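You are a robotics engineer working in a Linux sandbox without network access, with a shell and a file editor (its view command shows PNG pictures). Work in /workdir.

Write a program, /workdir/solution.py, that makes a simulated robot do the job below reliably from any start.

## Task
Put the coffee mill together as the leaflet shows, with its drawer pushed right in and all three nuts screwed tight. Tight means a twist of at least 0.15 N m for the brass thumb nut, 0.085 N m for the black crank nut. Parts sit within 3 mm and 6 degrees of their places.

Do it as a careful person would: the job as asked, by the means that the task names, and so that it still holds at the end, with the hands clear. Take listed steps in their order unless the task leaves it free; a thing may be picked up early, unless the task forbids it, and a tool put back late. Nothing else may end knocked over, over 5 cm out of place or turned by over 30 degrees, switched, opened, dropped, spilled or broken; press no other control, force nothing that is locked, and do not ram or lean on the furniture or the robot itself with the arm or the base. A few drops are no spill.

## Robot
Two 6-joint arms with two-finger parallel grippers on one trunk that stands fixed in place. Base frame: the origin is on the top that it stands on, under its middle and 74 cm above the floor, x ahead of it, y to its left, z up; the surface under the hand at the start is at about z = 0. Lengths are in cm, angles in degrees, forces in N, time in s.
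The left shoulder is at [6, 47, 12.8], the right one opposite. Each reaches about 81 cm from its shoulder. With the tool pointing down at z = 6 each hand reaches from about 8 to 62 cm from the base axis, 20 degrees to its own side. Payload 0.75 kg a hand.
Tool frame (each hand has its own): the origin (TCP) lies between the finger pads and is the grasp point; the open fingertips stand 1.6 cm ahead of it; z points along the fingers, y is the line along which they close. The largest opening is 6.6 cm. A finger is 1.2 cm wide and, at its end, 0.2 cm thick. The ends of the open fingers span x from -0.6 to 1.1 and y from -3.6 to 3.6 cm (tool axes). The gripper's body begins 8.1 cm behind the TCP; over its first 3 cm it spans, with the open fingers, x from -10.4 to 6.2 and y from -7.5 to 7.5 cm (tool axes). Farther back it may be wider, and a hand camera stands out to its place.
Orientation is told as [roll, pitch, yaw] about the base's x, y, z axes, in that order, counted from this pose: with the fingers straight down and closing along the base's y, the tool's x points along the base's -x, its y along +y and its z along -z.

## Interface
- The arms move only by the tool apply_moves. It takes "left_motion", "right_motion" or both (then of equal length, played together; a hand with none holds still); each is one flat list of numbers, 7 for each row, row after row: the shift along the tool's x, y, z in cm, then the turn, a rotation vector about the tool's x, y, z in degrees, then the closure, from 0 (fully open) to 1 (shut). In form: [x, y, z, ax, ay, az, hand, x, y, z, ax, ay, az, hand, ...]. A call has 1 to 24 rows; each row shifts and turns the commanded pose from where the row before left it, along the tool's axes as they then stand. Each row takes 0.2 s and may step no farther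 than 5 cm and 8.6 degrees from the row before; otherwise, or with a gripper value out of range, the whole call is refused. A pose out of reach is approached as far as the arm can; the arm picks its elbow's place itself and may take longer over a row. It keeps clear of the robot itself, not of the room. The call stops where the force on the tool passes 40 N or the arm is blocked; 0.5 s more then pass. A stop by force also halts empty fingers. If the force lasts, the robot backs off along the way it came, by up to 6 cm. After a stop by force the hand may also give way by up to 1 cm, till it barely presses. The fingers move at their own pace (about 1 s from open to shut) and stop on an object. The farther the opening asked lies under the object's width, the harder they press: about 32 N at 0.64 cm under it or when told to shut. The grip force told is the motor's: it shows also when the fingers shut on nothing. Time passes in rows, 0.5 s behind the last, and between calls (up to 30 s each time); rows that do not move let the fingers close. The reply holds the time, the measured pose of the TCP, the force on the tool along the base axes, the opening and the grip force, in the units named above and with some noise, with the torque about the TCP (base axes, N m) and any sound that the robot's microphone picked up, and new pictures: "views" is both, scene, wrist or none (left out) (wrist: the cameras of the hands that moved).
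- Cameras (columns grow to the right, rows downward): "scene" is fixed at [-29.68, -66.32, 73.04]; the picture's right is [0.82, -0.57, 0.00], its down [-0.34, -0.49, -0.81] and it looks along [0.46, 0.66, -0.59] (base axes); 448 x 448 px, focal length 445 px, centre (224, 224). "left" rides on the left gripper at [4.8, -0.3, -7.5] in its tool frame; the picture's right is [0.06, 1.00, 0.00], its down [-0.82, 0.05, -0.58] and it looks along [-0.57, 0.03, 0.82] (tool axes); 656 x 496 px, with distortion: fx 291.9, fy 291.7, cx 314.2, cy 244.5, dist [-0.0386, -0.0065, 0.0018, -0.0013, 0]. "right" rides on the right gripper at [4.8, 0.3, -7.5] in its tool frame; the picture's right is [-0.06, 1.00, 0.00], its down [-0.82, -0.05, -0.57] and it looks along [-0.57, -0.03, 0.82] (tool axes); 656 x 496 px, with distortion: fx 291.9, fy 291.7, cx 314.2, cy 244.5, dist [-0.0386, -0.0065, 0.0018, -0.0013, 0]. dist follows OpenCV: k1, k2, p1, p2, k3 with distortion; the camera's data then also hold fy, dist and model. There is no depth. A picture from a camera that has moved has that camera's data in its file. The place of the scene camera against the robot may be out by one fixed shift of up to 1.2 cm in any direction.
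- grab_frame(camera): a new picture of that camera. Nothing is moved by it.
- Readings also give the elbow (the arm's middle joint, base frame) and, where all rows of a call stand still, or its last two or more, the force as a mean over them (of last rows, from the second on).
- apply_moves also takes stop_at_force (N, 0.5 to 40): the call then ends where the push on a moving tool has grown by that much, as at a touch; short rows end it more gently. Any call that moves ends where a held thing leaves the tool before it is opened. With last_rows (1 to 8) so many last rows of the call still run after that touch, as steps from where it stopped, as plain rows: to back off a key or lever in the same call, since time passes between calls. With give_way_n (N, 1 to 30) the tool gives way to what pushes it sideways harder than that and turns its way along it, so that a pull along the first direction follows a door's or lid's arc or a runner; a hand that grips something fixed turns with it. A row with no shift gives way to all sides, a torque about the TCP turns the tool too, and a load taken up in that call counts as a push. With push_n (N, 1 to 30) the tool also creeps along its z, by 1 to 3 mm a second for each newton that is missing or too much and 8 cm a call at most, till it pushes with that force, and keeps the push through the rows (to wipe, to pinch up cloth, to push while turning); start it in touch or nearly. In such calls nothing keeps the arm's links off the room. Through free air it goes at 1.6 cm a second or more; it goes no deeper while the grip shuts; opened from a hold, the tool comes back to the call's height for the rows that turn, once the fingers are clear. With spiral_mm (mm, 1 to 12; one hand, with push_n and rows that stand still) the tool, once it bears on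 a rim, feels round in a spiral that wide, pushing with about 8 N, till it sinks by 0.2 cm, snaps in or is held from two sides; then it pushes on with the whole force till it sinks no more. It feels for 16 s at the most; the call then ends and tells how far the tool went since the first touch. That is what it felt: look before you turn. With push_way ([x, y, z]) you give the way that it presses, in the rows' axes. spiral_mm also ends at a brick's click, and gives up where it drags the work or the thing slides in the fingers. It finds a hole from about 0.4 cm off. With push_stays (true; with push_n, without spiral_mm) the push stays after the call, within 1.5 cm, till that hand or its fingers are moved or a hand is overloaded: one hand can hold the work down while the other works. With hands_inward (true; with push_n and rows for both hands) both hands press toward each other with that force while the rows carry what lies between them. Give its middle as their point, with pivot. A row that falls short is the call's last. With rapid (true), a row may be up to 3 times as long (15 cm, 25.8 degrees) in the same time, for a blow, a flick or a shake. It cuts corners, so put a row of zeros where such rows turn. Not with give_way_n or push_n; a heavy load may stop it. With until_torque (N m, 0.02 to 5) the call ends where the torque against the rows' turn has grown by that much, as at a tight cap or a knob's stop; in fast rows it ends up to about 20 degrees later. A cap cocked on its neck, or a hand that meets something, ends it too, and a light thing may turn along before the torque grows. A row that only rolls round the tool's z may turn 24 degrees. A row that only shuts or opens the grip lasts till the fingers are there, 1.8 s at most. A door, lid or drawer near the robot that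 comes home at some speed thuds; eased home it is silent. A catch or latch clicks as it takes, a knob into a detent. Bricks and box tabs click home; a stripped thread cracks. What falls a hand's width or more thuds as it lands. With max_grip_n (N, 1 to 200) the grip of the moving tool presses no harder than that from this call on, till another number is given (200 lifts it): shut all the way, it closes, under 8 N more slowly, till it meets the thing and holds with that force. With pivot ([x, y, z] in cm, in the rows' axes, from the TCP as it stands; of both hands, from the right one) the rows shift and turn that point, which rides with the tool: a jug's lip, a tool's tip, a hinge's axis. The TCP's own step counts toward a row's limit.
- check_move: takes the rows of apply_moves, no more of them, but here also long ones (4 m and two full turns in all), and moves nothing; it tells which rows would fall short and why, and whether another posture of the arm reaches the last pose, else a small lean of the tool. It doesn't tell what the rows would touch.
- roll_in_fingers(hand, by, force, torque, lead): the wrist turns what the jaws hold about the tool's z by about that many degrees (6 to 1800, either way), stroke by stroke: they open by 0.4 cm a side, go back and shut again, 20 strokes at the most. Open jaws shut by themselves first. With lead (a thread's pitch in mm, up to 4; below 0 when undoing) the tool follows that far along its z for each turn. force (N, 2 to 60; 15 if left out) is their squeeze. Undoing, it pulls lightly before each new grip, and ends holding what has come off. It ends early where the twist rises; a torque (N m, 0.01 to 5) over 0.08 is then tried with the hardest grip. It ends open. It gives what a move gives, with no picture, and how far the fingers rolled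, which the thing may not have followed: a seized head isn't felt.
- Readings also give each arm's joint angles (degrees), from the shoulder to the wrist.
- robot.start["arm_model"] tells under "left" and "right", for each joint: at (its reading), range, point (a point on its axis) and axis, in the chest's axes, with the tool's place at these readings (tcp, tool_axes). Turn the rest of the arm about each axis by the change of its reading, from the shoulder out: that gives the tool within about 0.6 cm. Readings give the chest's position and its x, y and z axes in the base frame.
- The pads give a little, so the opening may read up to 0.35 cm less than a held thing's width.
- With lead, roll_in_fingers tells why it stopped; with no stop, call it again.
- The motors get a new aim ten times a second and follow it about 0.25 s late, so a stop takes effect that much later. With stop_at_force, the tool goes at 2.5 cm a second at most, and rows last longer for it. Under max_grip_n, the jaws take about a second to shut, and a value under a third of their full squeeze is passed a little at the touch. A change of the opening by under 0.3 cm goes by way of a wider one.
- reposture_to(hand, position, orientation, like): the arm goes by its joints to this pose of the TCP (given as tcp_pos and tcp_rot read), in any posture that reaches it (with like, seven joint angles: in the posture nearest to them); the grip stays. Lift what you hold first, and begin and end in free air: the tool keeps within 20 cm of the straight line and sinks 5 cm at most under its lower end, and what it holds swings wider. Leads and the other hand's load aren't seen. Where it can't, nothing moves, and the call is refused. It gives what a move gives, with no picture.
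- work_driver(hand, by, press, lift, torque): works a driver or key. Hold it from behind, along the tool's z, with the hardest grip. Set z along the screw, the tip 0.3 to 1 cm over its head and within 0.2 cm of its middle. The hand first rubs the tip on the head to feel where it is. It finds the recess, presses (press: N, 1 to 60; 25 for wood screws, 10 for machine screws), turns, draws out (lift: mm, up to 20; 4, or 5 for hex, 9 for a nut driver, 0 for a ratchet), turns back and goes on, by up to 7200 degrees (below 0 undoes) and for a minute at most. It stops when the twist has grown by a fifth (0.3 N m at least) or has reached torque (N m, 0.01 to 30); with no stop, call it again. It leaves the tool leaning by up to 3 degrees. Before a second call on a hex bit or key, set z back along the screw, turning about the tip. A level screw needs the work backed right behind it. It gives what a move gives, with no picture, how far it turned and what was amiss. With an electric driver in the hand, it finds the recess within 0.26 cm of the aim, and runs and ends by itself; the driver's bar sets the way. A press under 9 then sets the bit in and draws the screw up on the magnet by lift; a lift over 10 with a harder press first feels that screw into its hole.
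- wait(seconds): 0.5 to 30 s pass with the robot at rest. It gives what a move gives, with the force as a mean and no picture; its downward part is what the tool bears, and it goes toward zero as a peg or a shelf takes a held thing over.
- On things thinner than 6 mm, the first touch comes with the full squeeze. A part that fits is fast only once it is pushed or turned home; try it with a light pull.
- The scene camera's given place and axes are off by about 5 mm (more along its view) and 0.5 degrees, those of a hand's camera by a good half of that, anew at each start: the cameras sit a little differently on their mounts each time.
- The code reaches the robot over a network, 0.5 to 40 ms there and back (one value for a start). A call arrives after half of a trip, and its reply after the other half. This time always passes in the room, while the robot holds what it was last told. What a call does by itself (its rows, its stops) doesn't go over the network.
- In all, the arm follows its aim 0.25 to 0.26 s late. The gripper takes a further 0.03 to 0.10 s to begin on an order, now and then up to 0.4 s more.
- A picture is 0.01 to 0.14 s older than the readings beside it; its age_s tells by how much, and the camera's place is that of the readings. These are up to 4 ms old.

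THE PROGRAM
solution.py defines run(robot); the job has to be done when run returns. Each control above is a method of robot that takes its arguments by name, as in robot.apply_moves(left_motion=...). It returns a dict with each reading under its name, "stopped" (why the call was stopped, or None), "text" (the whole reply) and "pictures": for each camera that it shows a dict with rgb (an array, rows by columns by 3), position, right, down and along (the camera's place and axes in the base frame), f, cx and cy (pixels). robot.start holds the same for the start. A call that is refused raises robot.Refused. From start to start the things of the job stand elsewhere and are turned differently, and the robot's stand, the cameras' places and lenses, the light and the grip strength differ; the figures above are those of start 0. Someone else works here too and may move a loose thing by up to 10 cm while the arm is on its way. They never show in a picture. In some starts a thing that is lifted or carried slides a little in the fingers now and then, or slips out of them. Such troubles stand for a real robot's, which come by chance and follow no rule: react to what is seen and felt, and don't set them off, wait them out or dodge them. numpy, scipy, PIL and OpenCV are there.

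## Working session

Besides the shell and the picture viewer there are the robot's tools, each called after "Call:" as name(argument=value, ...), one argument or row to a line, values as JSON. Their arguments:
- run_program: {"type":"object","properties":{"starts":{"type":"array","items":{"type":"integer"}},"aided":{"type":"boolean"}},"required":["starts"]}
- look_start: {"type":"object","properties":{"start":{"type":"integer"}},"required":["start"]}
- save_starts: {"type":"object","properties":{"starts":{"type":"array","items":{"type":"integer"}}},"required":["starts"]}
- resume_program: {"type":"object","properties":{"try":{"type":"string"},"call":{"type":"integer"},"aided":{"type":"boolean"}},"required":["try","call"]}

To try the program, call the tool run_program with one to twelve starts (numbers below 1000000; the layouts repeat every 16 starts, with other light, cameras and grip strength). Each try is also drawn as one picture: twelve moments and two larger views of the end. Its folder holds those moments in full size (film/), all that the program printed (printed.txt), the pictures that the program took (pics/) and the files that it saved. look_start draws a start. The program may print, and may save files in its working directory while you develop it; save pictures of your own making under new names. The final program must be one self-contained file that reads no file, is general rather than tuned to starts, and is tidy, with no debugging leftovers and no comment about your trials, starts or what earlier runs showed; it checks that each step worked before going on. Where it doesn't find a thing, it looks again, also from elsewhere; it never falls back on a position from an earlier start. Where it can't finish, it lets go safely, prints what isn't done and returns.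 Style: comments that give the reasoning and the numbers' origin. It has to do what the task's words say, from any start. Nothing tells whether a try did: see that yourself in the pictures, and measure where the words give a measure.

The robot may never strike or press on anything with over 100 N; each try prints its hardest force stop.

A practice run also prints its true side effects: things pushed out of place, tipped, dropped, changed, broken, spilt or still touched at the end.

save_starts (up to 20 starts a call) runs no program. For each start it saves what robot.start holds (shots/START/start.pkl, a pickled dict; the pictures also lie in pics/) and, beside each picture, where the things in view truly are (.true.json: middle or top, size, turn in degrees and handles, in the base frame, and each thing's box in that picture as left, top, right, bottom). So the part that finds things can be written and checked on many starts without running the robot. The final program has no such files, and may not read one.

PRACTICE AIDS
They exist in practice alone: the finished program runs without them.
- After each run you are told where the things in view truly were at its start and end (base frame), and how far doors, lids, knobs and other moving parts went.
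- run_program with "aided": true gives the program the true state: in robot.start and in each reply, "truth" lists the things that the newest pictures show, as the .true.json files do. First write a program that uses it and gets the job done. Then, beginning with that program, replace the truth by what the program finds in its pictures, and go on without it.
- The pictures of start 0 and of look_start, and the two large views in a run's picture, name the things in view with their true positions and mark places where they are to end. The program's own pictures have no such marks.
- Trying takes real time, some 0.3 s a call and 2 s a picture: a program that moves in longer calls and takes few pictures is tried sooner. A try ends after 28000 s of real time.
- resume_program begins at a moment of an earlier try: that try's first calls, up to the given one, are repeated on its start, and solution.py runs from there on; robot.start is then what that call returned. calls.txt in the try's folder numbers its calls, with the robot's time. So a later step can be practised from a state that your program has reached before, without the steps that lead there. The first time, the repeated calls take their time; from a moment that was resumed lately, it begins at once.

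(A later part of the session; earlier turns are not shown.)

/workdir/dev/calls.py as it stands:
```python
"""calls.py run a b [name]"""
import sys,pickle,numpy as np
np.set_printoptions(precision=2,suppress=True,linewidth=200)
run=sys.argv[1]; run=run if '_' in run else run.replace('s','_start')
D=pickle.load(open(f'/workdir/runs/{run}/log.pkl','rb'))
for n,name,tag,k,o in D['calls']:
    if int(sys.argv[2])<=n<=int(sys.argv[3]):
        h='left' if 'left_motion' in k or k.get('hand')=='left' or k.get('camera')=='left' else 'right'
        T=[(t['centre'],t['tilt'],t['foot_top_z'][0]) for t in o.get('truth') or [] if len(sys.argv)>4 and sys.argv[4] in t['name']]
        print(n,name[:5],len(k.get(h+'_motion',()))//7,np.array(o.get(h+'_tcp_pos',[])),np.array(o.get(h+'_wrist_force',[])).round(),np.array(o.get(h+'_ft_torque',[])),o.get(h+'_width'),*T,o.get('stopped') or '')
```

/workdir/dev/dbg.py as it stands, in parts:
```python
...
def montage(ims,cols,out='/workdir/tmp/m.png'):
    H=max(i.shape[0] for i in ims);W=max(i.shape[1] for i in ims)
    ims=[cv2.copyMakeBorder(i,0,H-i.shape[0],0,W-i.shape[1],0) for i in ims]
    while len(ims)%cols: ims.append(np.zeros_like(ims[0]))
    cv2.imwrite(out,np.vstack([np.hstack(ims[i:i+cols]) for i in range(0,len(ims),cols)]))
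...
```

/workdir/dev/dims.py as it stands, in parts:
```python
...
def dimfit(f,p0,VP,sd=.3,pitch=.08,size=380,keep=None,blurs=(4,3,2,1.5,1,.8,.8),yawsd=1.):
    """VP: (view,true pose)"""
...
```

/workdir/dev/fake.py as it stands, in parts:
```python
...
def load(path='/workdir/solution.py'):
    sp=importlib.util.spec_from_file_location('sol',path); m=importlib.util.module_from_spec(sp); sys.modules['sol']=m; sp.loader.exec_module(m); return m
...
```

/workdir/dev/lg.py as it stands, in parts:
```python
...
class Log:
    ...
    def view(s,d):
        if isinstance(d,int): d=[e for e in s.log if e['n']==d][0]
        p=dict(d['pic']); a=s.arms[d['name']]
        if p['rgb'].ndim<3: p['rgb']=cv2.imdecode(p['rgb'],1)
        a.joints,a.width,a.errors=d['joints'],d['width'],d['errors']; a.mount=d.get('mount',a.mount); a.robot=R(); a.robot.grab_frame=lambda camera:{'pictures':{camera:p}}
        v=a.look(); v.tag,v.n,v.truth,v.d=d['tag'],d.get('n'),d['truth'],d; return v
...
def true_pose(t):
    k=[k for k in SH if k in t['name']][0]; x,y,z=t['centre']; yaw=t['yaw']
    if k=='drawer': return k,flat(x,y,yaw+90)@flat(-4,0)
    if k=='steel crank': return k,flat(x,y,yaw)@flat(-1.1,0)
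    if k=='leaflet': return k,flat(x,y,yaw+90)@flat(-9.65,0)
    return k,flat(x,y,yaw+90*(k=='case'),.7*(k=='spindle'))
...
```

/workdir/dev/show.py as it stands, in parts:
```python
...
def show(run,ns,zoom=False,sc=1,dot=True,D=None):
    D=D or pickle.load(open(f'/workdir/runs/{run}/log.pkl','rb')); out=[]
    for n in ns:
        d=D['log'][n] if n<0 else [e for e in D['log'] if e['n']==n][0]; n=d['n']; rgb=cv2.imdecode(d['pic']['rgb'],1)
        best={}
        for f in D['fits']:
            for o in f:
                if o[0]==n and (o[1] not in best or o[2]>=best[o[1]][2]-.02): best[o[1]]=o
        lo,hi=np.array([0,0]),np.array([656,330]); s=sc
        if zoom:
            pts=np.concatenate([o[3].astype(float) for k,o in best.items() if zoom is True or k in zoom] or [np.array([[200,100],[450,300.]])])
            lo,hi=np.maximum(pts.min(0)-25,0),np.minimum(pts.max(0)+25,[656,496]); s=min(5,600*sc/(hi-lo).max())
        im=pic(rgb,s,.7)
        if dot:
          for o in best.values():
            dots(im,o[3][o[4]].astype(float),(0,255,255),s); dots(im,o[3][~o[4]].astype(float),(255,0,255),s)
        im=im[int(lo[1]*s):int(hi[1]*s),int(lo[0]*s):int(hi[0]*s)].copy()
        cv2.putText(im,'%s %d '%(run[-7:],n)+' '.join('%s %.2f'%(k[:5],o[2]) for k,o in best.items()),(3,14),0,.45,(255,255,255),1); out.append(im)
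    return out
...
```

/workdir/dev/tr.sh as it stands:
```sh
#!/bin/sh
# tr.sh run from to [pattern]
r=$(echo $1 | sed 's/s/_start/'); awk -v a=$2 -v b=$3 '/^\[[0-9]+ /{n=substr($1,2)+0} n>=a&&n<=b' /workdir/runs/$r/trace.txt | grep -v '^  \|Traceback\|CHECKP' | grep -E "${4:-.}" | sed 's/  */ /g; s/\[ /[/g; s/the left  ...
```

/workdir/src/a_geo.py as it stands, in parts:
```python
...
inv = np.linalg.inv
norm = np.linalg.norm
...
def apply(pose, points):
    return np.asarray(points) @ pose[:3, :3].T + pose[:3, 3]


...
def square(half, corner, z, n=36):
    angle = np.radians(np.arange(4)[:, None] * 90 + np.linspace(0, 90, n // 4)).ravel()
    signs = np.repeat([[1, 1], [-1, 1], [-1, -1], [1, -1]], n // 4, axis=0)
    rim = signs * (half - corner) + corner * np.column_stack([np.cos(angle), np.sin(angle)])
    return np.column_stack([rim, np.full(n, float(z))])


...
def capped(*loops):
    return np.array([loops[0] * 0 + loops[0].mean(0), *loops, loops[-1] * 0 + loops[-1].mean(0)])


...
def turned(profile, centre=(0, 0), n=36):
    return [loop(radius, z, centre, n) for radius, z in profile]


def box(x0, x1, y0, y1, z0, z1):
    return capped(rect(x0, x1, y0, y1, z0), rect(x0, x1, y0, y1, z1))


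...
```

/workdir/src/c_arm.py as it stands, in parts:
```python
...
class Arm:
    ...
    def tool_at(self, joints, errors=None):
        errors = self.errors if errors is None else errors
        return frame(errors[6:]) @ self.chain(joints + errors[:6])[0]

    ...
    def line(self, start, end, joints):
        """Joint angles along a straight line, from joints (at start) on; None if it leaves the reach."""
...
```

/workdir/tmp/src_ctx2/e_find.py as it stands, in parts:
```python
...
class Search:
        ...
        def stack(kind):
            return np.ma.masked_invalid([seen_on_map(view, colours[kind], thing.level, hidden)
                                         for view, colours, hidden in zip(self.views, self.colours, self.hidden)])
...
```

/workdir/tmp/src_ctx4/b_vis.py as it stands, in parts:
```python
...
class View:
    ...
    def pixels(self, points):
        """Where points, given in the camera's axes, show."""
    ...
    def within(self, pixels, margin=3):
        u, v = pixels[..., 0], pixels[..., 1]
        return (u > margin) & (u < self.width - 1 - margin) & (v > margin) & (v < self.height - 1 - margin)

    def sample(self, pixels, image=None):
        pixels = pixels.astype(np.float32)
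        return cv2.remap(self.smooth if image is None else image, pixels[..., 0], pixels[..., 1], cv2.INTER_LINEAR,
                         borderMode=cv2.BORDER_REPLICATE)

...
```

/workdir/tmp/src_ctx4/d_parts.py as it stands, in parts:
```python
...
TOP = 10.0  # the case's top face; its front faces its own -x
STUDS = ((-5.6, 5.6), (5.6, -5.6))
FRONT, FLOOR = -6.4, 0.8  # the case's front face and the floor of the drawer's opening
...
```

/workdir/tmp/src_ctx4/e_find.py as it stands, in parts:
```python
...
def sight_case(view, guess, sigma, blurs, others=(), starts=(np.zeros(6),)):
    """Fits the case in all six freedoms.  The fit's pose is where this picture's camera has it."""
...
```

```bash
cd /workdir; for s in 0 3 7; do echo == $s; W=170 dev/tr.sh 020s$s 60 700 'room_for|move_case|reach_for|put_down|TROUBLE|STOP|seek|spot' | head -14; done
```

```text
== 0
[66 65] room_for_drawer -> (20.89 1.87 0.00 y-22.3 t0.0) (18.89 1.87 0.00 y-0.3 t0.0)
[113 129] move_case (20.89 1.87 0.00 y-22.3 t0.0) -> None (20.97 2.25 0.00 y-18.0 t0.0) TRUE [20.5, 2.4] y-108 t0 z0.0
[113 129] reach_for -> None
[117 134] reach_for -> left (3.15 0.00 3.88 y0.0 t0.0)
[118 134] spot left drawer -> 0.25 (5.70 15.46 -0.06 y2.2 t0.0) 0.89 TRUE [9.1, 15.6] y-88 t0 z0.0
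[123 138] spot left drawer -> 0.06 (5.76 15.46 0.01 y2.3 t0.0) 0.87 TRUE [9.1, 15.6] y-88 t0 z0.0
[143 161] put_down left -> None
[143 161] reach_for -> None
[145 162] reach_for -> left (3.15 0.00 3.88 y0.0 t0.0)
[146 162] spot left drawer -> 0.21 (8.05 15.80 -0.01 y-90.0 t0.0) 0.84 TRUE [7.5, 12.0] y180 t0 z0.0
[151 166] spot left drawer -> 0.14 (8.12 15.92 -0.10 y-90.1 t0.0) 0.77 TRUE [7.5, 12.0] y180 t0 z0.0
[171 185] put_down left -> None
[171 185] reach_for -> None
[173 186] reach_for -> left (3.15 0.00 3.88 y0.0 t0.0)
== 3
[63 61] room_for_drawer -> (19.29 3.47 0.00 y-19.0 t0.0) (19.29 1.47 0.00 y-1.0 t0.0)
[95 109] move_case (19.29 3.47 0.00 y-19.0 t0.0) -> None (18.94 3.35 0.00 y-16.8 t0.0) TRUE [18.1, 3.9] y-106 t0 z0.0
[95 109] reach_for -> None
[98 114] reach_for -> left (3.15 0.00 3.88 y0.0 t0.0)
[99 114] spot left drawer -> 0.26 (-0.25 19.74 -0.04 y-2.1 t0.0) 0.87 TRUE [2.5, 19.9] y-91 t0 z0.0
[104 118] spot left drawer -> 0.05 (-0.29 19.75 -0.00 y-2.1 t0.0) 0.87 TRUE [2.5, 19.9] y-91 t0 z0.0
[123 138] put_down left -> None
[123 138] reach_for -> None
[125 139] reach_for -> left (3.15 0.00 3.88 y0.0 t0.0)
[126 139] spot left drawer -> 0.15 (32.13 35.92 0.14 y-29.8 t0.0) 0.83 TRUE [34.3, 34.8] y-119 t0 z0.0
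[131 143] spot left drawer -> 0.05 (32.09 35.96 0.16 y-29.6 t0.0) 0.84 TRUE [34.3, 34.8] y-119 t0 z0.0
[149 160] put_down left -> None
[149 160] reach_for -> None
[151 161] reach_for -> left (3.15 0.00 3.88 y0.0 t0.0)
== 7
[62 61] room_for_drawer -> (19.39 -0.81 0.00 y-33.0 t0.0) (18.39 -2.81 0.00 y1.0 t0.0)
[110 132] move_case (19.39 -0.81 0.00 y-33.0 t0.0) -> None (19.48 -0.77 0.00 y-27.8 t0.0) TRUE [19.7, -0.9] y-119 t0 z0.0
[110 132] reach_for -> None
[113 136] reach_for -> left (3.15 0.00 3.88 y0.0 t0.0)
[114 136] spot left drawer -> 0.22 (4.43 14.43 0.06 y-13.6 t0.0) 0.86 TRUE [8.5, 13.4] y-105 t0 z0.0
[119 140] spot left drawer -> 0.03 (4.40 14.43 0.10 y-13.6 t0.0) 0.83 TRUE [8.5, 13.4] y-105 t0 z0.0
[132 151] STOP the held thing left the tool; the commanded pose is now the measured one
[132 151] TROUBLE Trouble('the held thing left the tool; the commanded pose is now the measured one') [' ~~~~~~~~~~^^^^^^^^^^^^^^^^^^^', ' raise Trouble(stopped)']
[147 168] seek drawer -> None (3.65 17.46 -0.13 y-46.1 t0.0) TRUE [6.7, 14.5] y-137 t0 z0.0
[148 168] room_for_drawer -> (19.48 -0.77 0.00 y-33.8 t0.0) (19.48 -0.77 0.00 y-27.8 t0.0)
[194 212] move_case (19.48 -0.77 0.00 y-33.8 t0.0) -> None (19.63 -0.78 0.00 y-29.5 t0.0) TRUE [19.8, -1.0] y-120 t0 z0.0
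[194 212] reach_for -> None
[198 216] reach_for -> left (3.15 0.00 3.88 y0.0 t0.0)
[199 216] spot left drawer -> 0.06 (3.67 17.40 0.06 y-46.2 t0.0) 0.87 TRUE [6.7, 14.5] y-137 t0 z0.0
```

```bash
cd /workdir; python dev/calls.py 020s2 143 196 drawer | cut -c1-170; python - <<'E'
import pickle
D=pickle.load(open('/workdir/runs/020_start2/log.pkl','rb'))
for n,name,tag,k,o in D['calls']:
    if n in (154,179,180,190,191): print(n,k['left_motion'][:7],[l for l in o['text'].splitlines() if not l.startswith(('right','chest'))][6:])
E
```

```text
143 apply 2 [8.11 5.65 5.37] [-2.  9. -2.] [-0.32 -0.11 -0.04] 5.5 ([9.0, 5.6, 3.9], 1, 1.4) 
144 grab_ 0 [] [] [] None ([9.0, 5.6, 3.9], 1, 1.4) 
145 apply 2 [8.19 5.66 5.37] [  1. -13.  -2.] [0.31 0.09 0.06] 5.5 ([9.1, 5.6, 3.9], 1, 1.5) 
146 apply 2 [8.32 5.47 5.39] [-1.  6.  0.] [ 0.32 -0.04 -0.04] 5.5 ([9.2, 5.4, 3.9], 0, 1.5) 
147 apply 2 [8.43 5.56 5.2 ] [-1.  9.  1.] [ 0.05 -0.02  0.01] 5.5 ([9.3, 5.5, 3.7], 1, 1.2) 
148 apply 2 [8.7  5.41 5.16] [  1. -10.  -0.] [0.28 0.06 0.05] 5.5 ([9.6, 5.4, 3.7], 0, 1.3) 
149 apply 2 [8.79 5.24 5.09] [-2. 10.  3.] [-0.01 -0.28 -0.01] 5.5 ([9.7, 5.2, 3.6], 1, 1.2) 
150 apply 2 [8.82 5.21 5.02] [-2. 12.  2.] [-0.42 -0.14  0.04] 5.5 ([9.7, 5.2, 3.5], 0, 1.1) 
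151 apply 2 [9.28 5.23 4.92] [ 0. -6.  5.] [ 0.12 -0.13  0.02] 5.5 ([10.2, 5.2, 3.5], 1, 1.0) 
152 apply 2 [9.24 5.16 4.76] [-2. 14.  4.] [ 0.12 -0.17  0.18] 5.5 ([10.2, 5.1, 3.3], 2, 0.7) 
153 apply 2 [9.23 5.12 4.74] [-2. 16.  3.] [-0.26 -0.26  0.28] 5.5 ([10.1, 5.1, 3.3], 2, 0.7) 
154 apply 2 [9.18 5.05 4.63] [-5. 17.  3.] [-0.25 -0.03  0.48] 5.5 ([10.1, 5.0, 3.2], 3, 0.5) 
155 apply 2 [9.17 5.05 4.64] [-4. -4.  1.] [ 0.18 -0.02  0.54] 5.5 ([10.1, 5.0, 3.2], 3, 0.5) 
156 grab_ 0 [] [] [] None ([10.1, 5.0, 3.2], 3, 0.5) 
157 apply 3 [8.93 5.65 5.32] [  1. -12.  -2.] [0.24 0.11 0.04] 5.5 ([9.8, 5.6, 3.9], 4, 1.1) 
158 grab_ 0 [] [] [] None ([9.8, 5.6, 3.9], 4, 1.1) 
159 apply 2 [8.24 5.31 5.37] [-0. 10. -1.] [-0.27 -0.14 -0.01] 5.5 ([9.1, 5.3, 3.9], 0, 1.5) 
160 grab_ 0 [] [] [] None ([9.1, 5.3, 3.9], 0, 1.5) 
161 apply 2 [7.32 5.61 5.35] [  1. -13.  -3.] [ 0.31 -0.02 -0.07] 5.5 ([8.1, 5.6, 3.9], 1, 1.4) 
162 grab_ 0 [] [] [] None ([8.1, 5.6, 3.9], 1, 1.4) 
163 apply 2 [7.8  5.59 5.62] [ 0. -0. -8.] [-0.31 -0.06  0.02] 5.5 ([8.6, 5.6, 4.2], 1, 1.7) 
164 apply 2 [7.93 5.27 5.6 ] [-0. 10. -1.] [0.03 0.05 0.07] 5.5 ([8.7, 5.3, 4.2], 1, 1.7) 
165 apply 2 [8.18 5.38 5.42] [-2. 11. -2.] [-0.28 -0.1  -0.01] 5.5 ([9.0, 5.4, 4.0], 1, 1.5) 
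166 apply 2 [8.37 5.2  5.2 ] [-2. 10.  0.] [0.3  0.12 0.04] 5.5 ([9.2, 5.2, 3.8], 1, 1.3) 
167 apply 2 [8.52 4.93 5.21] [-2.  8.  1.] [0.28 0.11 0.04] 5.5 ([9.3, 4.9, 3.8], 1, 1.3) 
168 apply 2 [8.76 4.96 5.05] [-2. 10. -1.] [-0.26 -0.01  0.03] 5.5 ([9.6, 5.0, 3.6], 1, 1.2) 
169 apply 2 [8.84 4.71 5.07] [-3. 13.  2.] [-0.15 -0.35  0.11] 5.5 ([9.7, 4.7, 3.6], 1, 1.2) 
170 apply 2 [8.87 4.83 4.87] [-1. -5.  5.] [ 0.32 -0.12  0.11] 5.5 ([9.7, 4.8, 3.5], 1, 1.0) 
171 apply 2 [9.03 4.76 4.86] [-2. 11. -0.] [-0.28  0.    0.04] 5.5 ([9.8, 4.8, 3.5], 1, 1.0) 
172 apply 2 [9.3  4.63 4.86] [-2. 11.  2.] [0.2  0.01 0.04] 5.5 ([10.1, 4.6, 3.5], 1, 1.0) 
173 apply 2 [9.46 4.5  4.87] [-2. 11.  1.] [-0.23 -0.16  0.07] 5.5 ([10.3, 4.5, 3.5], 1, 1.0) 
174 apply 2 [9.7  4.4  4.89] [-4. 11. -0.] [-0.28 -0.13  0.03] 5.5 ([10.5, 4.4, 3.5], 1, 1.0) 
175 apply 2 [10.02  4.3   4.9 ] [-1. 12. -2.] [-0.29 -0.05  0.02] 5.5 ([10.8, 4.3, 3.5], 1, 1.0) 
176 apply 2 [10.17  4.13  4.92] [-2. 12. -2.] [-0.26  0.07  0.01] 5.5 ([11.0, 4.2, 3.5], 1, 1.0) 
177 apply 2 [10.29  3.98  4.89] [-2.  8.  0.] [0.27 0.09 0.05] 5.5 ([11.1, 4.0, 3.5], 1, 1.0) 
178 grab_ 0 [] [] [] None ([11.1, 4.0, 3.5], 1, 1.0) 
179 apply 2 [10.33  3.88  4.67] [-4. 18.  8.] [-0.55 -0.01  0.2 ] 5.5 ([11.1, 3.9, 3.3], 3, 0.7) 
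180 apply 2 [10.33  3.86  4.6 ] [-7. 26. 16.] [-0.16  0.04  0.31] 5.5 ([11.1, 3.9, 3.3], 3, 0.6) 
181 grab_ 0 [] [] [] None ([11.1, 3.9, 3.3], 3, 0.6) 
182 apply 1 [11.81  3.52  4.01] [-1. 10.  1.] [0.28 0.11 0.03] 6.59 ([11.2, 3.8, 3.4], 2, 0.8) 
183 apply 5 [11.42  3.55  7.78] [ 1. -0. -6.] [-0.28 -0.09 -0.01] 6.59 ([11.2, 3.9, 3.4], 2, 0.8) 
184 grab_ 0 [] [] [] None ([11.2, 3.9, 3.4], 2, 0.8) 
185 apply 1 [11.33  3.51  7.96] [-0.  3. -6.] [-0.3   0.02  0.01] 0.0 ([11.2, 3.9, 3.4], 2, 0.8) 
186 check 24 [] [] [] None ([11.2, 3.9, 3.4], 2, 0.8) 
187 check 24 [] [] [] None ([11.2, 3.9, 3.4], 2, 0.8) 
188 apply 11 [3.8  8.11 4.06] [0. 0. 3.] [ 0.3  -0.05  0.13] 0.0 ([11.2, 3.9, 3.4], 2, 0.8) 
189 grab_ 0 [] [] [] None ([11.2, 3.9, 3.4], 2, 0.8) 
190 apply 2 [3.8  8.13 4.01] [0. 4. 3.] [ 0.07 -0.06  0.03] 0.0 ([11.2, 3.9, 3.4], 2, 0.8) 
191 apply 2 [3.8  8.12 4.01] [1. 3. 1.] [-0.08  0.   -0.05] 0.0 ([11.2, 3.9, 3.4], 2, 0.8) 
192 apply 2 [3.76 8.2  4.17] [ 0.  1. -8.] [-0.25  0.07 -0.14] 0.0 ([11.2, 3.9, 3.4], 2, 0.8) 
193 apply 2 [3.93 8.02 4.48] [-1.  1. -6.] [-0.25  0.11 -0.1 ] 0.0 ([11.2, 3.9, 3.4], 2, 0.8) 
194 apply 2 [3.93 8.   4.51] [-0.  0. -6.] [-0.24  0.11 -0.06] 0.0 ([11.2, 3.9, 3.4], 2, 0.8) 
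195 apply 2 [3.93 7.98 4.53] [ 0.  0. -6.] [-0.21  0.1  -0.1 ] 0.0 ([11.2, 3.9, 3.4], 2, 0.8) 
196 apply 2 [2.02 9.02 7.52] [-1. -3. -5.] [-0.33  0.05 -0.1 ] 0.0 ([11.2, 3.9, 3.4], 2, 0.8) 
154 [-0.3452729914701207, -0.12110518351374644, 0.0683425167011249, 0.28401252610982824, -0.5350056503117603, 0.7882460376282527, 1.0] ['left_finger_force: 33.0', 'left_joint angles: [85.4, 19.7, 0.0, 99.1, 0.7, 61.1, 56.3]', 'left_elbow: [7.17, 31.25, 38.92]', "left joints allow a turn about the tool's z of: [110.0, -120.0]"]
179 [-0.7749963955337158, 0.27166596636189055, 0.5627642048729387, -1.1741006588788074, 0.5395124583151321, 0.09558750222123312, 1.0] ['left_finger_force: 33.3', 'left_joint angles: [82.4, 23.7, 0.0, 92.7, 4.5, 66.8, 51.6]', 'left_elbow: [8.27, 29.44, 37.83]', "left joints allow a turn about the tool's z of: [220.0, -120.0]"]
180 [-0.7207388282750564, -0.03667436775652888, 0.2356875172460562, 0.4318339356181427, -0.7405888421448924, 0.3343388464143377, 1.0] ['left_finger_force: 32.7', 'left_joint angles: [82.3, 23.9, 0.0, 92.5, 4.5, 67.0, 51.7]', 'left_elbow: [8.29, 29.76, 37.63]', "left joints allow a turn about the tool's z of: [220.0, -120.0]"]
190 [-1.4396918730558006, -0.4575844196583745, -0.41875494630642107, -0.0644891382149442, 0.17855771264562847, -0.2275635275973134, 1.0] ['left_finger_force: 25.5', 'left_joint angles: [101.9, 11.8, 0.0, 115.0, -23.3, 48.0, 87.0]', 'left_elbow: [3.55, 35.01, 41.02]', "left hand out of reach, approached as far as the arm can: row 1 (row 1: the arm would meet the robot's body; short by 1.3 cm and 0.0 degrees)", "left joints allow a turn about the tool's z of: [50.0, -90.0]"]
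191 [-0.666209146493574, -0.10346698446555358, -0.11741505009353137, -0.14132173105433687, 0.15758371696641274, -0.012675405009908877, 1.0] ['left_finger_force: 25.9', 'left_joint angles: [101.9, 11.8, 0.0, 115.0, -23.3, 48.0, 87.0]', 'left_elbow: [3.55, 35.01, 41.02]', "left hand out of reach, approached as far as the arm can: row 1 (row 1: the arm would meet the robot's body; short by 0.7 cm and 0.0 degrees)", "left joints allow a turn about the tool's z of: [50.0, -90.0]"]
```

```bash
cd /workdir; python dev/show.py 020s2:144,156,162,178,184,198
```

```text
(no output)
```

View /workdir/tmp/m.png

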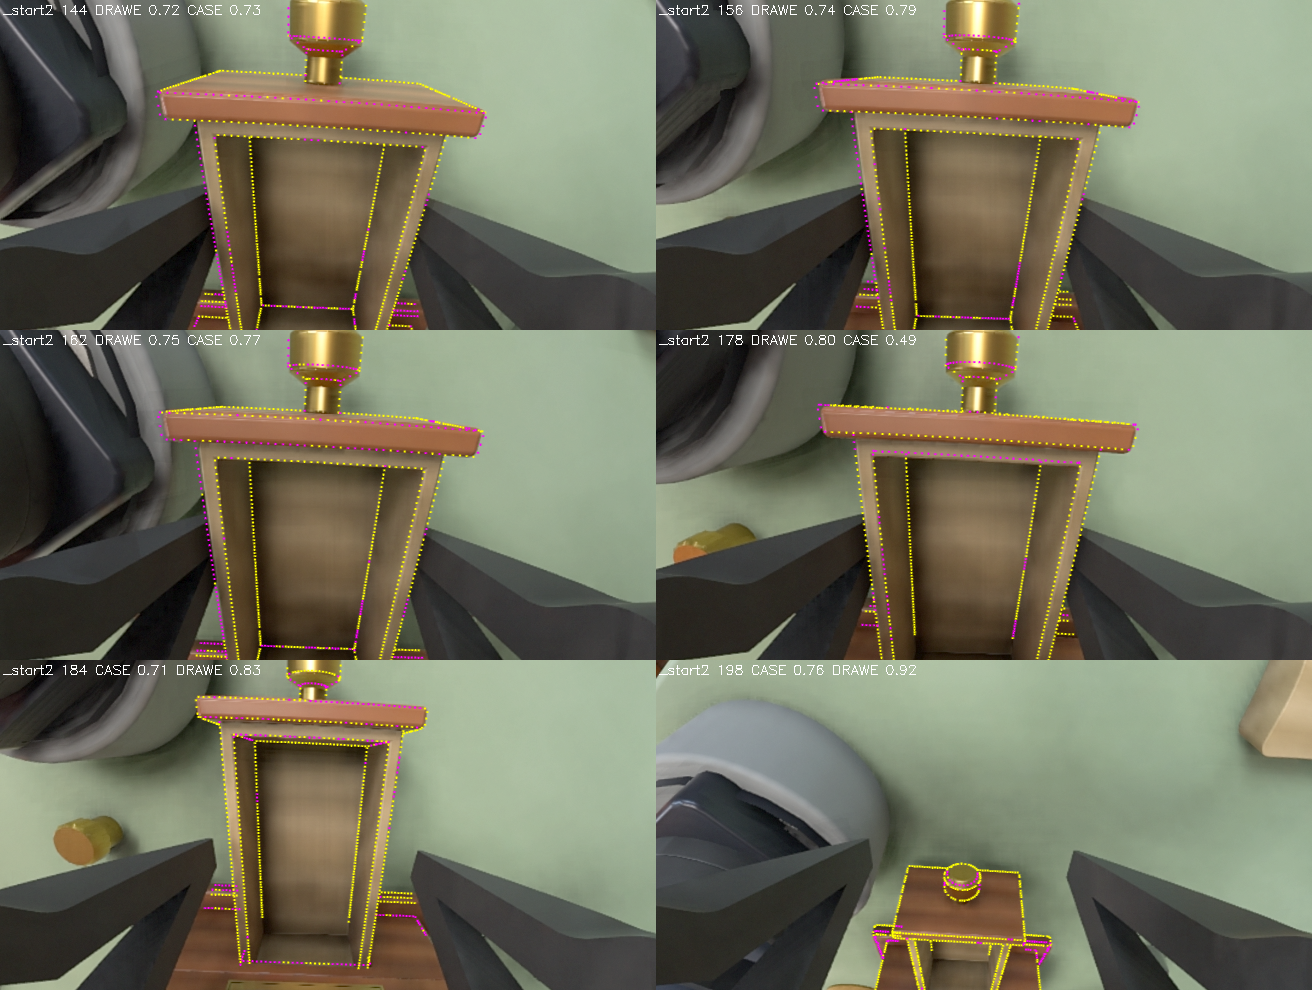

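```bash
cd /workdir; sed -i 's/np.array(\[656,330\])/np.array([656,496])/' dev/show.py; python dev/show.py 020s2:144,162,178,184
```

```text
(no output)
```

View /workdir/tmp/m.png

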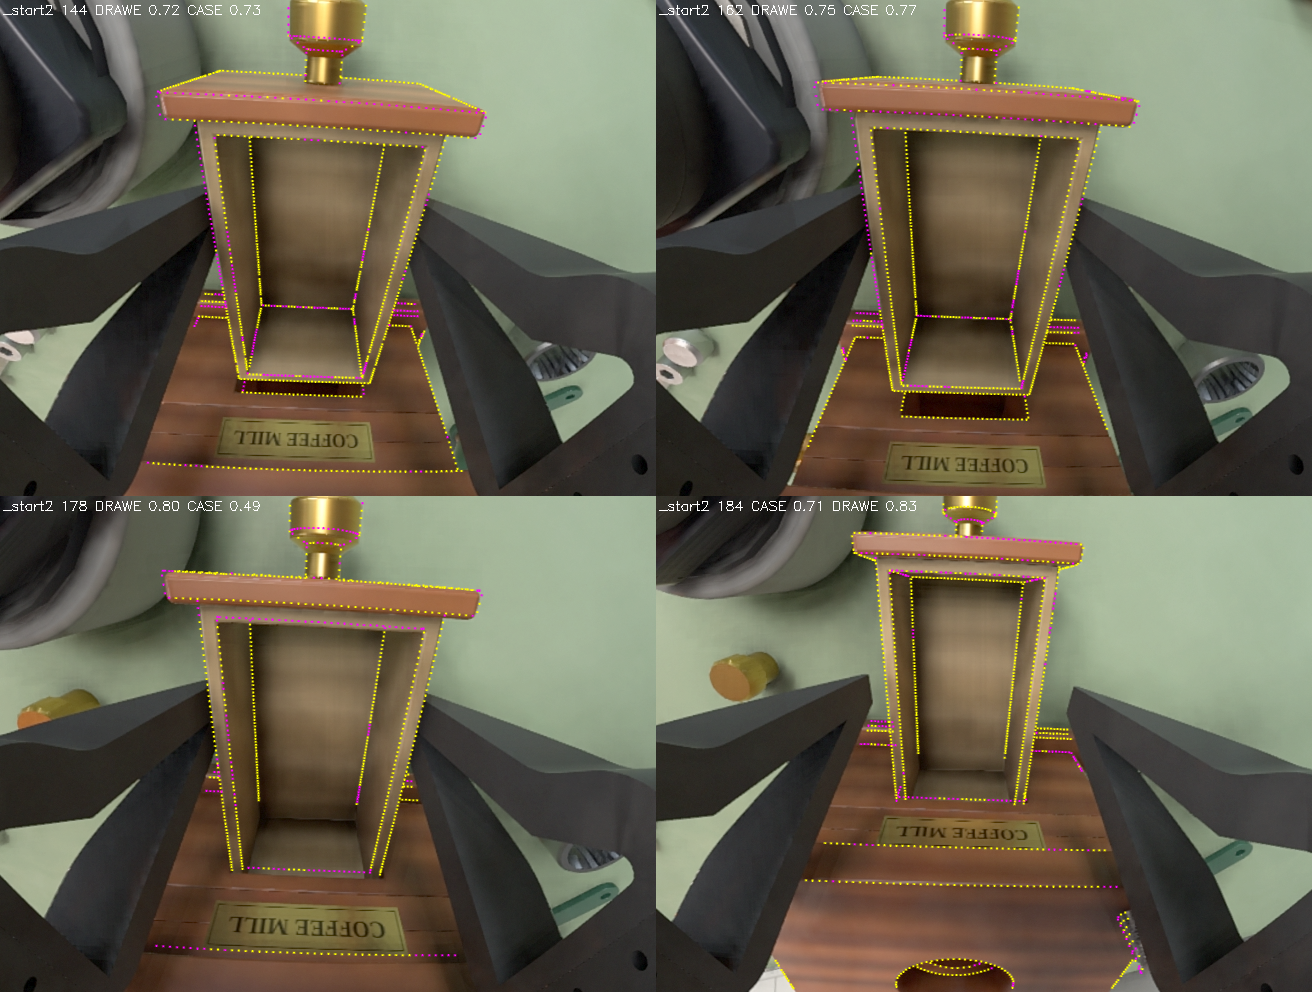

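```bash
cd /workdir/dev; cat > t28.py <<'E'
from lg import *
# rectify the case's front face from many views
out=[]
for run,ns in (('020_start2',None),('020_start0',None),('020_start3',None)):
    L=Log(run); cand=[]
    for d in L.log:
        T=[true_pose(t) for t in d['truth'] or [] if 'case' in t['name']]
        if not T or d['held']: continue
        P=T[0][1]; cam=apply(inv(P),d['pose'][:3,3]); f=cam-np.array([FRONT,0,4])
        if f[0]<-3: cand.append((-f[0]/norm(f)**2,d,P))
    k=0
    for _,d,P in sorted(cand,key=lambda c:-c[0]):
        v=L.view(d); 
        if v.tag=='survey': v.pose=L.arms[d['name']].tool_at(v.joints,[e for e in L.log if e['name']==d['name']][-1]['errors'])@v.arm.mount
        u=v.pixels(apply(inv(v.pose)@P,[[FRONT,0,3]]))
        if not v.within(u,30).all(): continue
        fit=sight_case(v,P,[1,1,1,3,3,3],(10,6,4,2,1,.8))
        if fit.score<.75: continue
        y,z=np.meshgrid(np.arange(8,-8,-.03),np.arange(10.5,-1,-.03))
        px=v.pixels(apply(fit.seen,np.stack([y*0+FRONT,y,z],-1))); im=(255*(np.clip(v.sample(px,v.rgb.astype(np.float32)),0,255)/255)**.6).astype(np.uint8)
        for zz in range(0,11): cv2.line(im,(0,int((10.5-zz)/.03)),(14,int((10.5-zz)/.03)),(255,255,0)); cv2.line(im,(260,int((10.5-zz)/.03)),(272,int((10.5-zz)/.03)),(255,255,0)); cv2.putText(im,str(zz),(16,int((10.5-zz)/.03)+4),0,.4,(255,255,0))
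        for yy in range(-7,8): cv2.line(im,(int((8-yy)/.03),190),(int((8-yy)/.03),200),(255,255,0))
        cv2.putText(im,'%s %d %.2f'%(run,d['n'],fit.score),(40,12),0,.4,(255,255,255)); out.append(im); k+=1
        if k==2: break
montage(out,3)
E
python t28.py
```

```text
(no output)
```

View /workdir/tmp/m.png

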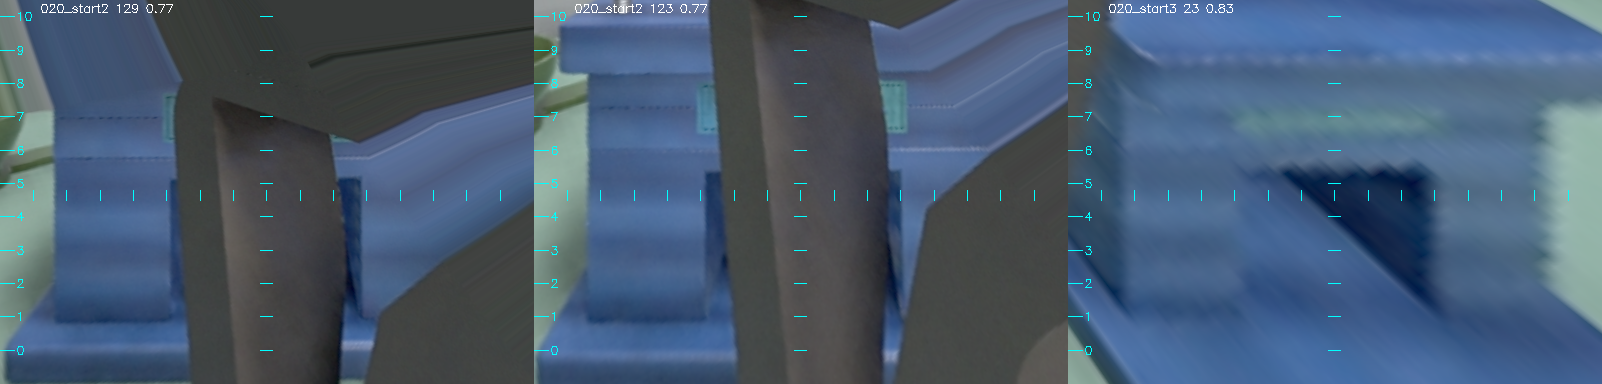

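```bash
cd /workdir/dev; cat dims.py; grep -l "dims" t*.py; sed -n 1,40p t20.py
```

```text
from lg import *
class DimOutline(Outline):
    def __init__(s,view,make,n,pose,others=(),keep=None,pitch=.08): super().__init__(view,None,pose,others,keep=keep); s.make,s.n,s.pitch=make,n,pitch
    def search(s,x,reach): s.shape=shape_of(s.make,tuple(x[:s.n]),s.pitch); super().search(x,reach)
    def shift(s,x):
        C=corners_of(s.make,tuple(x[:s.n])); sh=s.shape; i=s.index; P=C[sh.ends[0][i]]*(1-sh.share[i])+C[sh.ends[1][i]]*sh.share[i]
        return ((s.view.pixels(apply(s.pose(x),P))-s.at)*s.across).sum(1)
import functools
@functools.lru_cache(4)
def shape_of(make,p,pitch): return Shape(*make(np.array(p)),pitch=pitch)
@functools.lru_cache(64)
def corners_of(make,p): return np.concatenate([l.reshape(-1,3) for l in make(np.array(p))])
def dimfit(f,p0,VP,sd=.3,pitch=.08,size=380,keep=None,blurs=(4,3,2,1.5,1,.8,.8),yawsd=1.):
    """VP: (view,true pose)"""
    p0=np.array(p0,float); n=len(p0); make=lambda d:f(p0+d); sh=shape_of(make,(0.,)*n,pitch); X=[]
    P=lambda v,T,x:inv(v.pose@frame(turn=x[3:6]))@frame(x[:3])@T@flat(0,0,x[6])
    sg=[.5,.5,.12,.3,.3,.5,yawsd]
    for v,T in VP:
        X.append(best_fit(lambda:[Outline(v,sh,lambda x:P(v,T,x),keep=keep)],[np.r_[a,b,np.zeros(5)] for a,b in((0,0),(.4,0),(-.4,0),(0,.4),(0,-.4))],sg,(8,6,4,3,2,1.5)).x)
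    O=[DimOutline(v,make,n,lambda x,v=v,T=T,o=n+7*k:P(v,T,x[o:o+7]),keep=keep,pitch=pitch) for k,(v,T) in enumerate(VP)]
    fit=Fit(O,np.r_[np.zeros(n),np.ravel(X)],np.r_[np.ones(n)*sd,sg*len(VP)],blurs)
    print(f.__name__,(p0+fit.x[:n]).round(2).tolist()); print('   sd',np.sqrt(np.diag(fit.cov))[:n].round(2).tolist(),'hit',np.array([o.hits(fit.x).mean() for o in O])); print('   shift',fit.x[n:].reshape(-1,7)[:,[0,1,2,6]].T.round(2).tolist())
    return [overlay([fit],size,view=v) for v,_ in VP]
def gather(tag,skip=()):
    out=[]
    for run in('010_start2','010_start8','011_start8'):
        L=Log(run)
        for i,d in enumerate(L.log):
            if d['tag']==tag and f'{run[2:3]}{run[-1]} {i}' not in skip:
                v=L.view(d); k,P=target(v)
                if k: out.append((v,P))
    return out
def spun(l,deg): return l@rot((0,0,deg)).T
def tnut(p):
    rs,zs,c,zs2,rt=p; r=1.03; return [capped(*turned([(rs,0),(rs,zs),(r,zs2),(r,2.65-c),(rt,2.65)]))]
def bush(p):
    rs,zs,ri,c,c0=p; return [ring(*turned([(ri,0),(rs-c0,0),(rs,c0),(rs,zs),(1.1,zs),(1.1,2-c),(1.1-c,2),(ri,2)]))]
def cnut(p):
    r,z,r2,r3,z2=p; return [capped(*turned([(r,0),(r,z),(r2,z2),(r3,1.95),(.1,2)]))]
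def cover(p):
    t,ro,ri,z,c=p; return [ring(*turned([(ri,0),(4.3,0),(4.3,t),(ro,z),(ro,1.2-c),(ro-c,1.2),(ri,1.2)],n=48))]
def collar(p):
    af,r,nd,ph,w,hp=p; a=np.radians((np.arange(12)[:,None]*30+np.array([-w*10,0,w*10])+ph*10).ravel()); rr=np.tile([r,r-nd,r],12); o=lambda z:np.column_stack([rr*np.cos(a),rr*np.sin(a),np.full(36,z)])
    return [ring(spun(hexagon(af,0),hp*10),o(0),o(.9),spun(hexagon(af,.9),hp*10))]
def crank(p):
    af,rh,zh,w,za,xw,rw,zw,xk,rk,rk0,zk,rk2,hp,xe,top=p
    return [ring(spun(hexagon(af,0),hp*10),loop(rh,0),loop(rh,zh),spun(hexagon(af,zh),hp*10)),box(rh-.2,xe,-w,w,0,za),box(-xw,-rh+.2,-w,w,0,za),capped(*turned([(rw,0),(rw,zw-.15),(rw-.15,zw)],(-xw,0))),capped(*turned([(rk0,za),(rk0+.08,1),(rk,zk),(rk2,top)],(xk,0),24))]
def burr(p):
    c,ri,rb,c2=p; return [ring(*turned([(rb,0),(2.4-c2,0),(2.4,c2),(2.4,2.2-c),(2.4-c,2.2),(ri,2.2)]))]
def spindle(p):
    z0,r0,r1,z1,rs,zh,af,zt,rt,rm,zm,hp=p
    return [capped(*turned([(r0,z0),(rm,zm),(r1,z1),(rs,z1),(rs,zh)]),spun(hexagon(af,zh),hp*10),spun(hexagon(af,zt),hp*10),*turned([(rt,zt),(rt,11.85)]))]
def drawer(p):
    w,l,h,t,tf,zf,rk,xk,zk,tb,rn=p
    return [capped(rect(0,l,-w,w,0),rect(0,l,-w,w,h),rect(tb,l-t,-w+t,w-t,h),rect(tb,l-t,-w+t,w-t,.4)),box(-tf,0,-3.3,3.3,0,zf),along_x(capped(*turned([(rn,tf),(rn,xk),(rk,xk+.25),(rk,12.85-l),(rk-.15,13-l)],(zk,0),24)))]
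def hopper(p):
    rf,tf,rb,rm,ri,w,te,rh,bw,ro,rr,rt,rq,rq2=p
    E=[box(3,7.5,-w,w,0,te-.002),ring(*turned([(rh,0),(w,0),(w,te),(rh,te)],(7.92,0),24)),box(-bw,bw,1.05,3.9,3.5,3.998)]
    return [ring(*turned([(rt,0),(rf,0),(rf,tf),(rb,tf),(rq,1.3),(rm,2.2),(rq2,3.1),(4.2,4),(ri,4),(3.4,2.2),(rt,.4)])),ring(*turned([(rr,2.8),(ro,2.8),(ro,4),(rr,4)])),*E,*(l*[-1,-1,1] for l in E)]
J={'tnut':(tnut,[.8,1.3,.15,1.5,.9],'thumb nut',('18 3',)),'bush':(bush,[.8,.8,.55,.1,.05],'bush',('02 28',)),'cnut':(cnut,[1.08,1.3,.85,.45,1.7],'crank nut',()),
'cover':(cover,[.15,1.64,1.15,.4,.1],'cover',()),'collar':(collar,[.9,1.8,.25,0,.8,0],'collar',()),
'crank':(crank,[.9,1.13,.7,.43,.4,3.6,1.3,1.2,6.6,1,.55,2.3,.6,0,6.7,3.1],'crank',('02 21',)),'burr':(burr,[.14,1.9,1.7,.14],'ring burr',()),
'spindle':(spindle,[1.1,1.55,.8,3.5,.5,9,.87,10.7,.3,1.3,2.3,0],'spindle',()),'drawer':(drawer,[2.78,10.44,4.32,.38,.5,4.7,.75,1.4,2.2,.38,.35],'drawer',()),
'hopper':(hopper,[3.38,.4,2.8,3.65,3.9,1.1,.41,.39,.6,1.3,.86,2.49,3.3,4],'hopper',())}
if __name__=='__main__':
    ims=[]
    for k in sys.argv[1:]:
        f,p0,tag,skip=J[k]; ims+=dimfit(f,p0,gather(tag,skip),size=420,yawsd=1.5)[-3:]
    montage(ims,4)
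t19.py
from lg import *
for n in range(16):
    L=layout(n); print(n,' | '.join('%s %.0f,%.0f,%.0f r%.0f'%(k.split()[-1][:4] if 'nut' not in k else k[0]+'n',*P[:2,3],yaw_of(P),norm([P[0,3]-6,abs(P[1,3])-47])) for k,P in sorted(L,key=lambda p:p[0]) if k not in('leaflet','spindle block')))
```

```bash
cd /workdir/dev; cat > t29.py <<'E'
from dims import *
def case(p):
    fl,ch,hb,zt,ht,ow,oz,pw,p0,p1=p
    return [capped(square(7.5,.4,0),square(7.5,.4,fl-ch),square(7.5-ch,.2,fl),square(hb,0,fl),square(hb,0,zt),square(ht,.4,zt),square(ht,.4,TOP),*turned([(2.5,TOP),(2.5,8.6),(1.7,8.6),(1.7,7.4),(.45,7.4),(.45,6.4)])),
      box(-hb-.002,-6,-ow,ow,fl,oz),box(-hb-.04,-6,-pw,pw,p0,p1),*(capped(*turned([(0.3,TOP),(0.3,11.7)],s,12)) for s in STUDS)]
VP=[]
for run in('020_start2','020_start0','020_start3','020_start7'):
    L=Log(run); cand=[]
    for d in L.log:
        T=[true_pose(t) for t in d['truth'] or [] if 'case' in t['name']]
        if not T or d['held'] or d['tag']=='survey' or (run[-1]=='2' and d['n']>180): continue
        P=T[0][1]; cam=apply(inv(P),d['pose'][:3,3]); f=cam-np.array([FRONT,0,4]); v=None
        if f[0]<-3:
            c=apply(inv(d['pose'])@P,[[FRONT,0,4]])[0]
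            if c[2]>0 and abs(c[0]/c[2])<.95 and abs(c[1]/c[2])<.75: cand.append((-f[0]/norm(f)**2,d,P,cam))
    used=[]
    for _,d,P,cam in sorted(cand,key=lambda c:-c[0]):
        if any(norm(cam-u)<2.5 for u in used): continue
        v=L.view(d); fit=sight_case(v,P,[1,1,.3,1,1,3],(10,6,4,2,1,.8))
        if fit.score>.6: used.append(cam); VP.append((v,fit.pose)); print(run,d['n'],cam,fit.score)
        if len(used)==4: break
ims=dimfit(case,[1,.2,6.4,8.6,7.1,2.9,5.4,3.1,6.55,8.05],VP,pitch=.15,size=420,yawsd=1)
montage(ims[:8],4)
E
python t29.py
```

```text
020_start2 129 [-25.52  -0.83  12.32] 0.7791411042944786
020_start2 114 [-18.21   4.22  15.45] 0.6221590909090909
020_start2 123 [-25.69  -0.82  15.4 ] 0.7265625
020_start2 120 [-26.96   6.03  27.29] 0.75
020_start0 123 [-19.75   6.89  12.46] 0.7198581560283688
020_start0 118 [-19.89   6.81  15.59] 0.67170626349892
020_start0 262 [-16.8   10.6   12.24] 0.6025
020_start0 394 [-17.28   9.96  15.75] 0.6349453978159126
020_start3 104 [-23.78   9.33  12.52] 0.7215189873417721
020_start3 99 [-23.86   9.56  15.8 ] 0.7408637873754153
020_start7 119 [-22.67   5.44  12.53] 0.6666666666666666
020_start7 114 [-22.66   5.4   15.59] 0.7262180974477959
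020_start7 204 [-25.1    8.3   12.58] 0.7865748709122203
020_start7 199 [-25.03   8.38  15.45] 0.7126865671641791Traceback (most recent call last):
  File "/workdir/dev/t29.py", line 22, in <module>
    ims=dimfit(case,[1,.2,6.4,8.6,7.1,2.9,5.4,3.1,6.55,8.05],VP,pitch=.15,size=420,yawsd=1)
  File "/workdir/dev/dims.py", line 21, in dimfit
    fit=Fit(O,np.r_[np.zeros(n),np.ravel(X)],np.r_[np.ones(n)*sd,sg*len(VP)],blurs)
  File "/workdir/tmp/sol_5284.py", line 344, in __init__
  File "/workdir/dev/dims.py", line 4, in search
    def search(s,x,reach): s.shape=shape_of(s.make,tuple(x[:s.n]),s.pitch); super().search(x,reach)
                                                                            ~~~~~~~~~~~~~~^^^^^^^^^
  File "/workdir/tmp/sol_5284.py", line 295, in search
IndexError: index 7232 is out of bounds for axis 0 with size 7232
```

View /workdir/tmp/m.png

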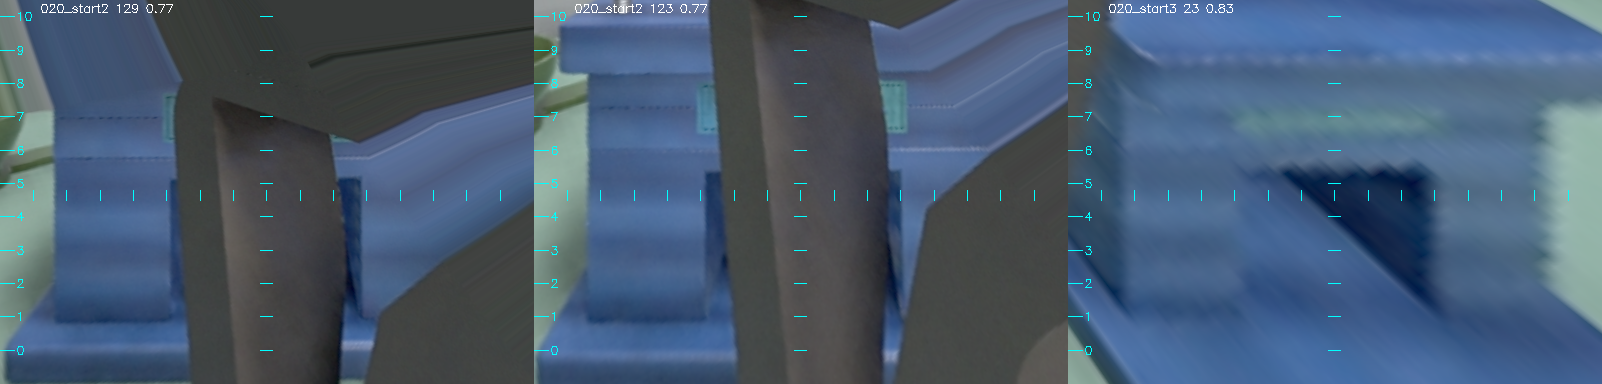

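```bash
cd /workdir/dev; sed -i 's/s.shape=shape_of(s.make,tuple(x\[:s.n\]),s.pitch); super/s.shape=shape_of(s.make,tuple(x[:s.n]),s.pitch); s.drawn=None; super/' dims.py; python t29.py | tail -3 | cut -c1-900
```

```text
case [0.94, 0.01, 6.43, 8.7, 7.13, 2.9, 5.51, 3.12, 6.65, 8.0]
   sd [0.01, 0.01, 0.0, 0.01, 0.01, 0.01, 0.01, 0.01, 0.01, 0.01] hit [0.86 0.87 0.83 0.91 0.95 0.81 0.9  0.9  0.91 0.89 0.77 0.81 0.84 0.92]
   shift [[0.04, 0.09, -0.61, -0.04, 0.27, -0.32, 0.08, -0.02, -0.5, -0.44, -0.52, -0.5, 0.12, 0.04], [-0.01, -0.03, 0.11, 0.01, -0.11, 0.08, -0.12, 0.3, 0.23, 0.21, 0.14, 0.17, -0.17, -0.07], [-0.18, -0.03, 0.12, -0.06, -0.06, 0.11, -0.15, -0.45, 0.05, 0.2, 0.02, 0.19, -0.31, -0.2], [-0.11, 0.09, -0.49, 0.15, -0.17, -0.05, -0.48, 0.17, -0.04, -0.07, -0.92, -0.79, -0.3, -0.38]]
```

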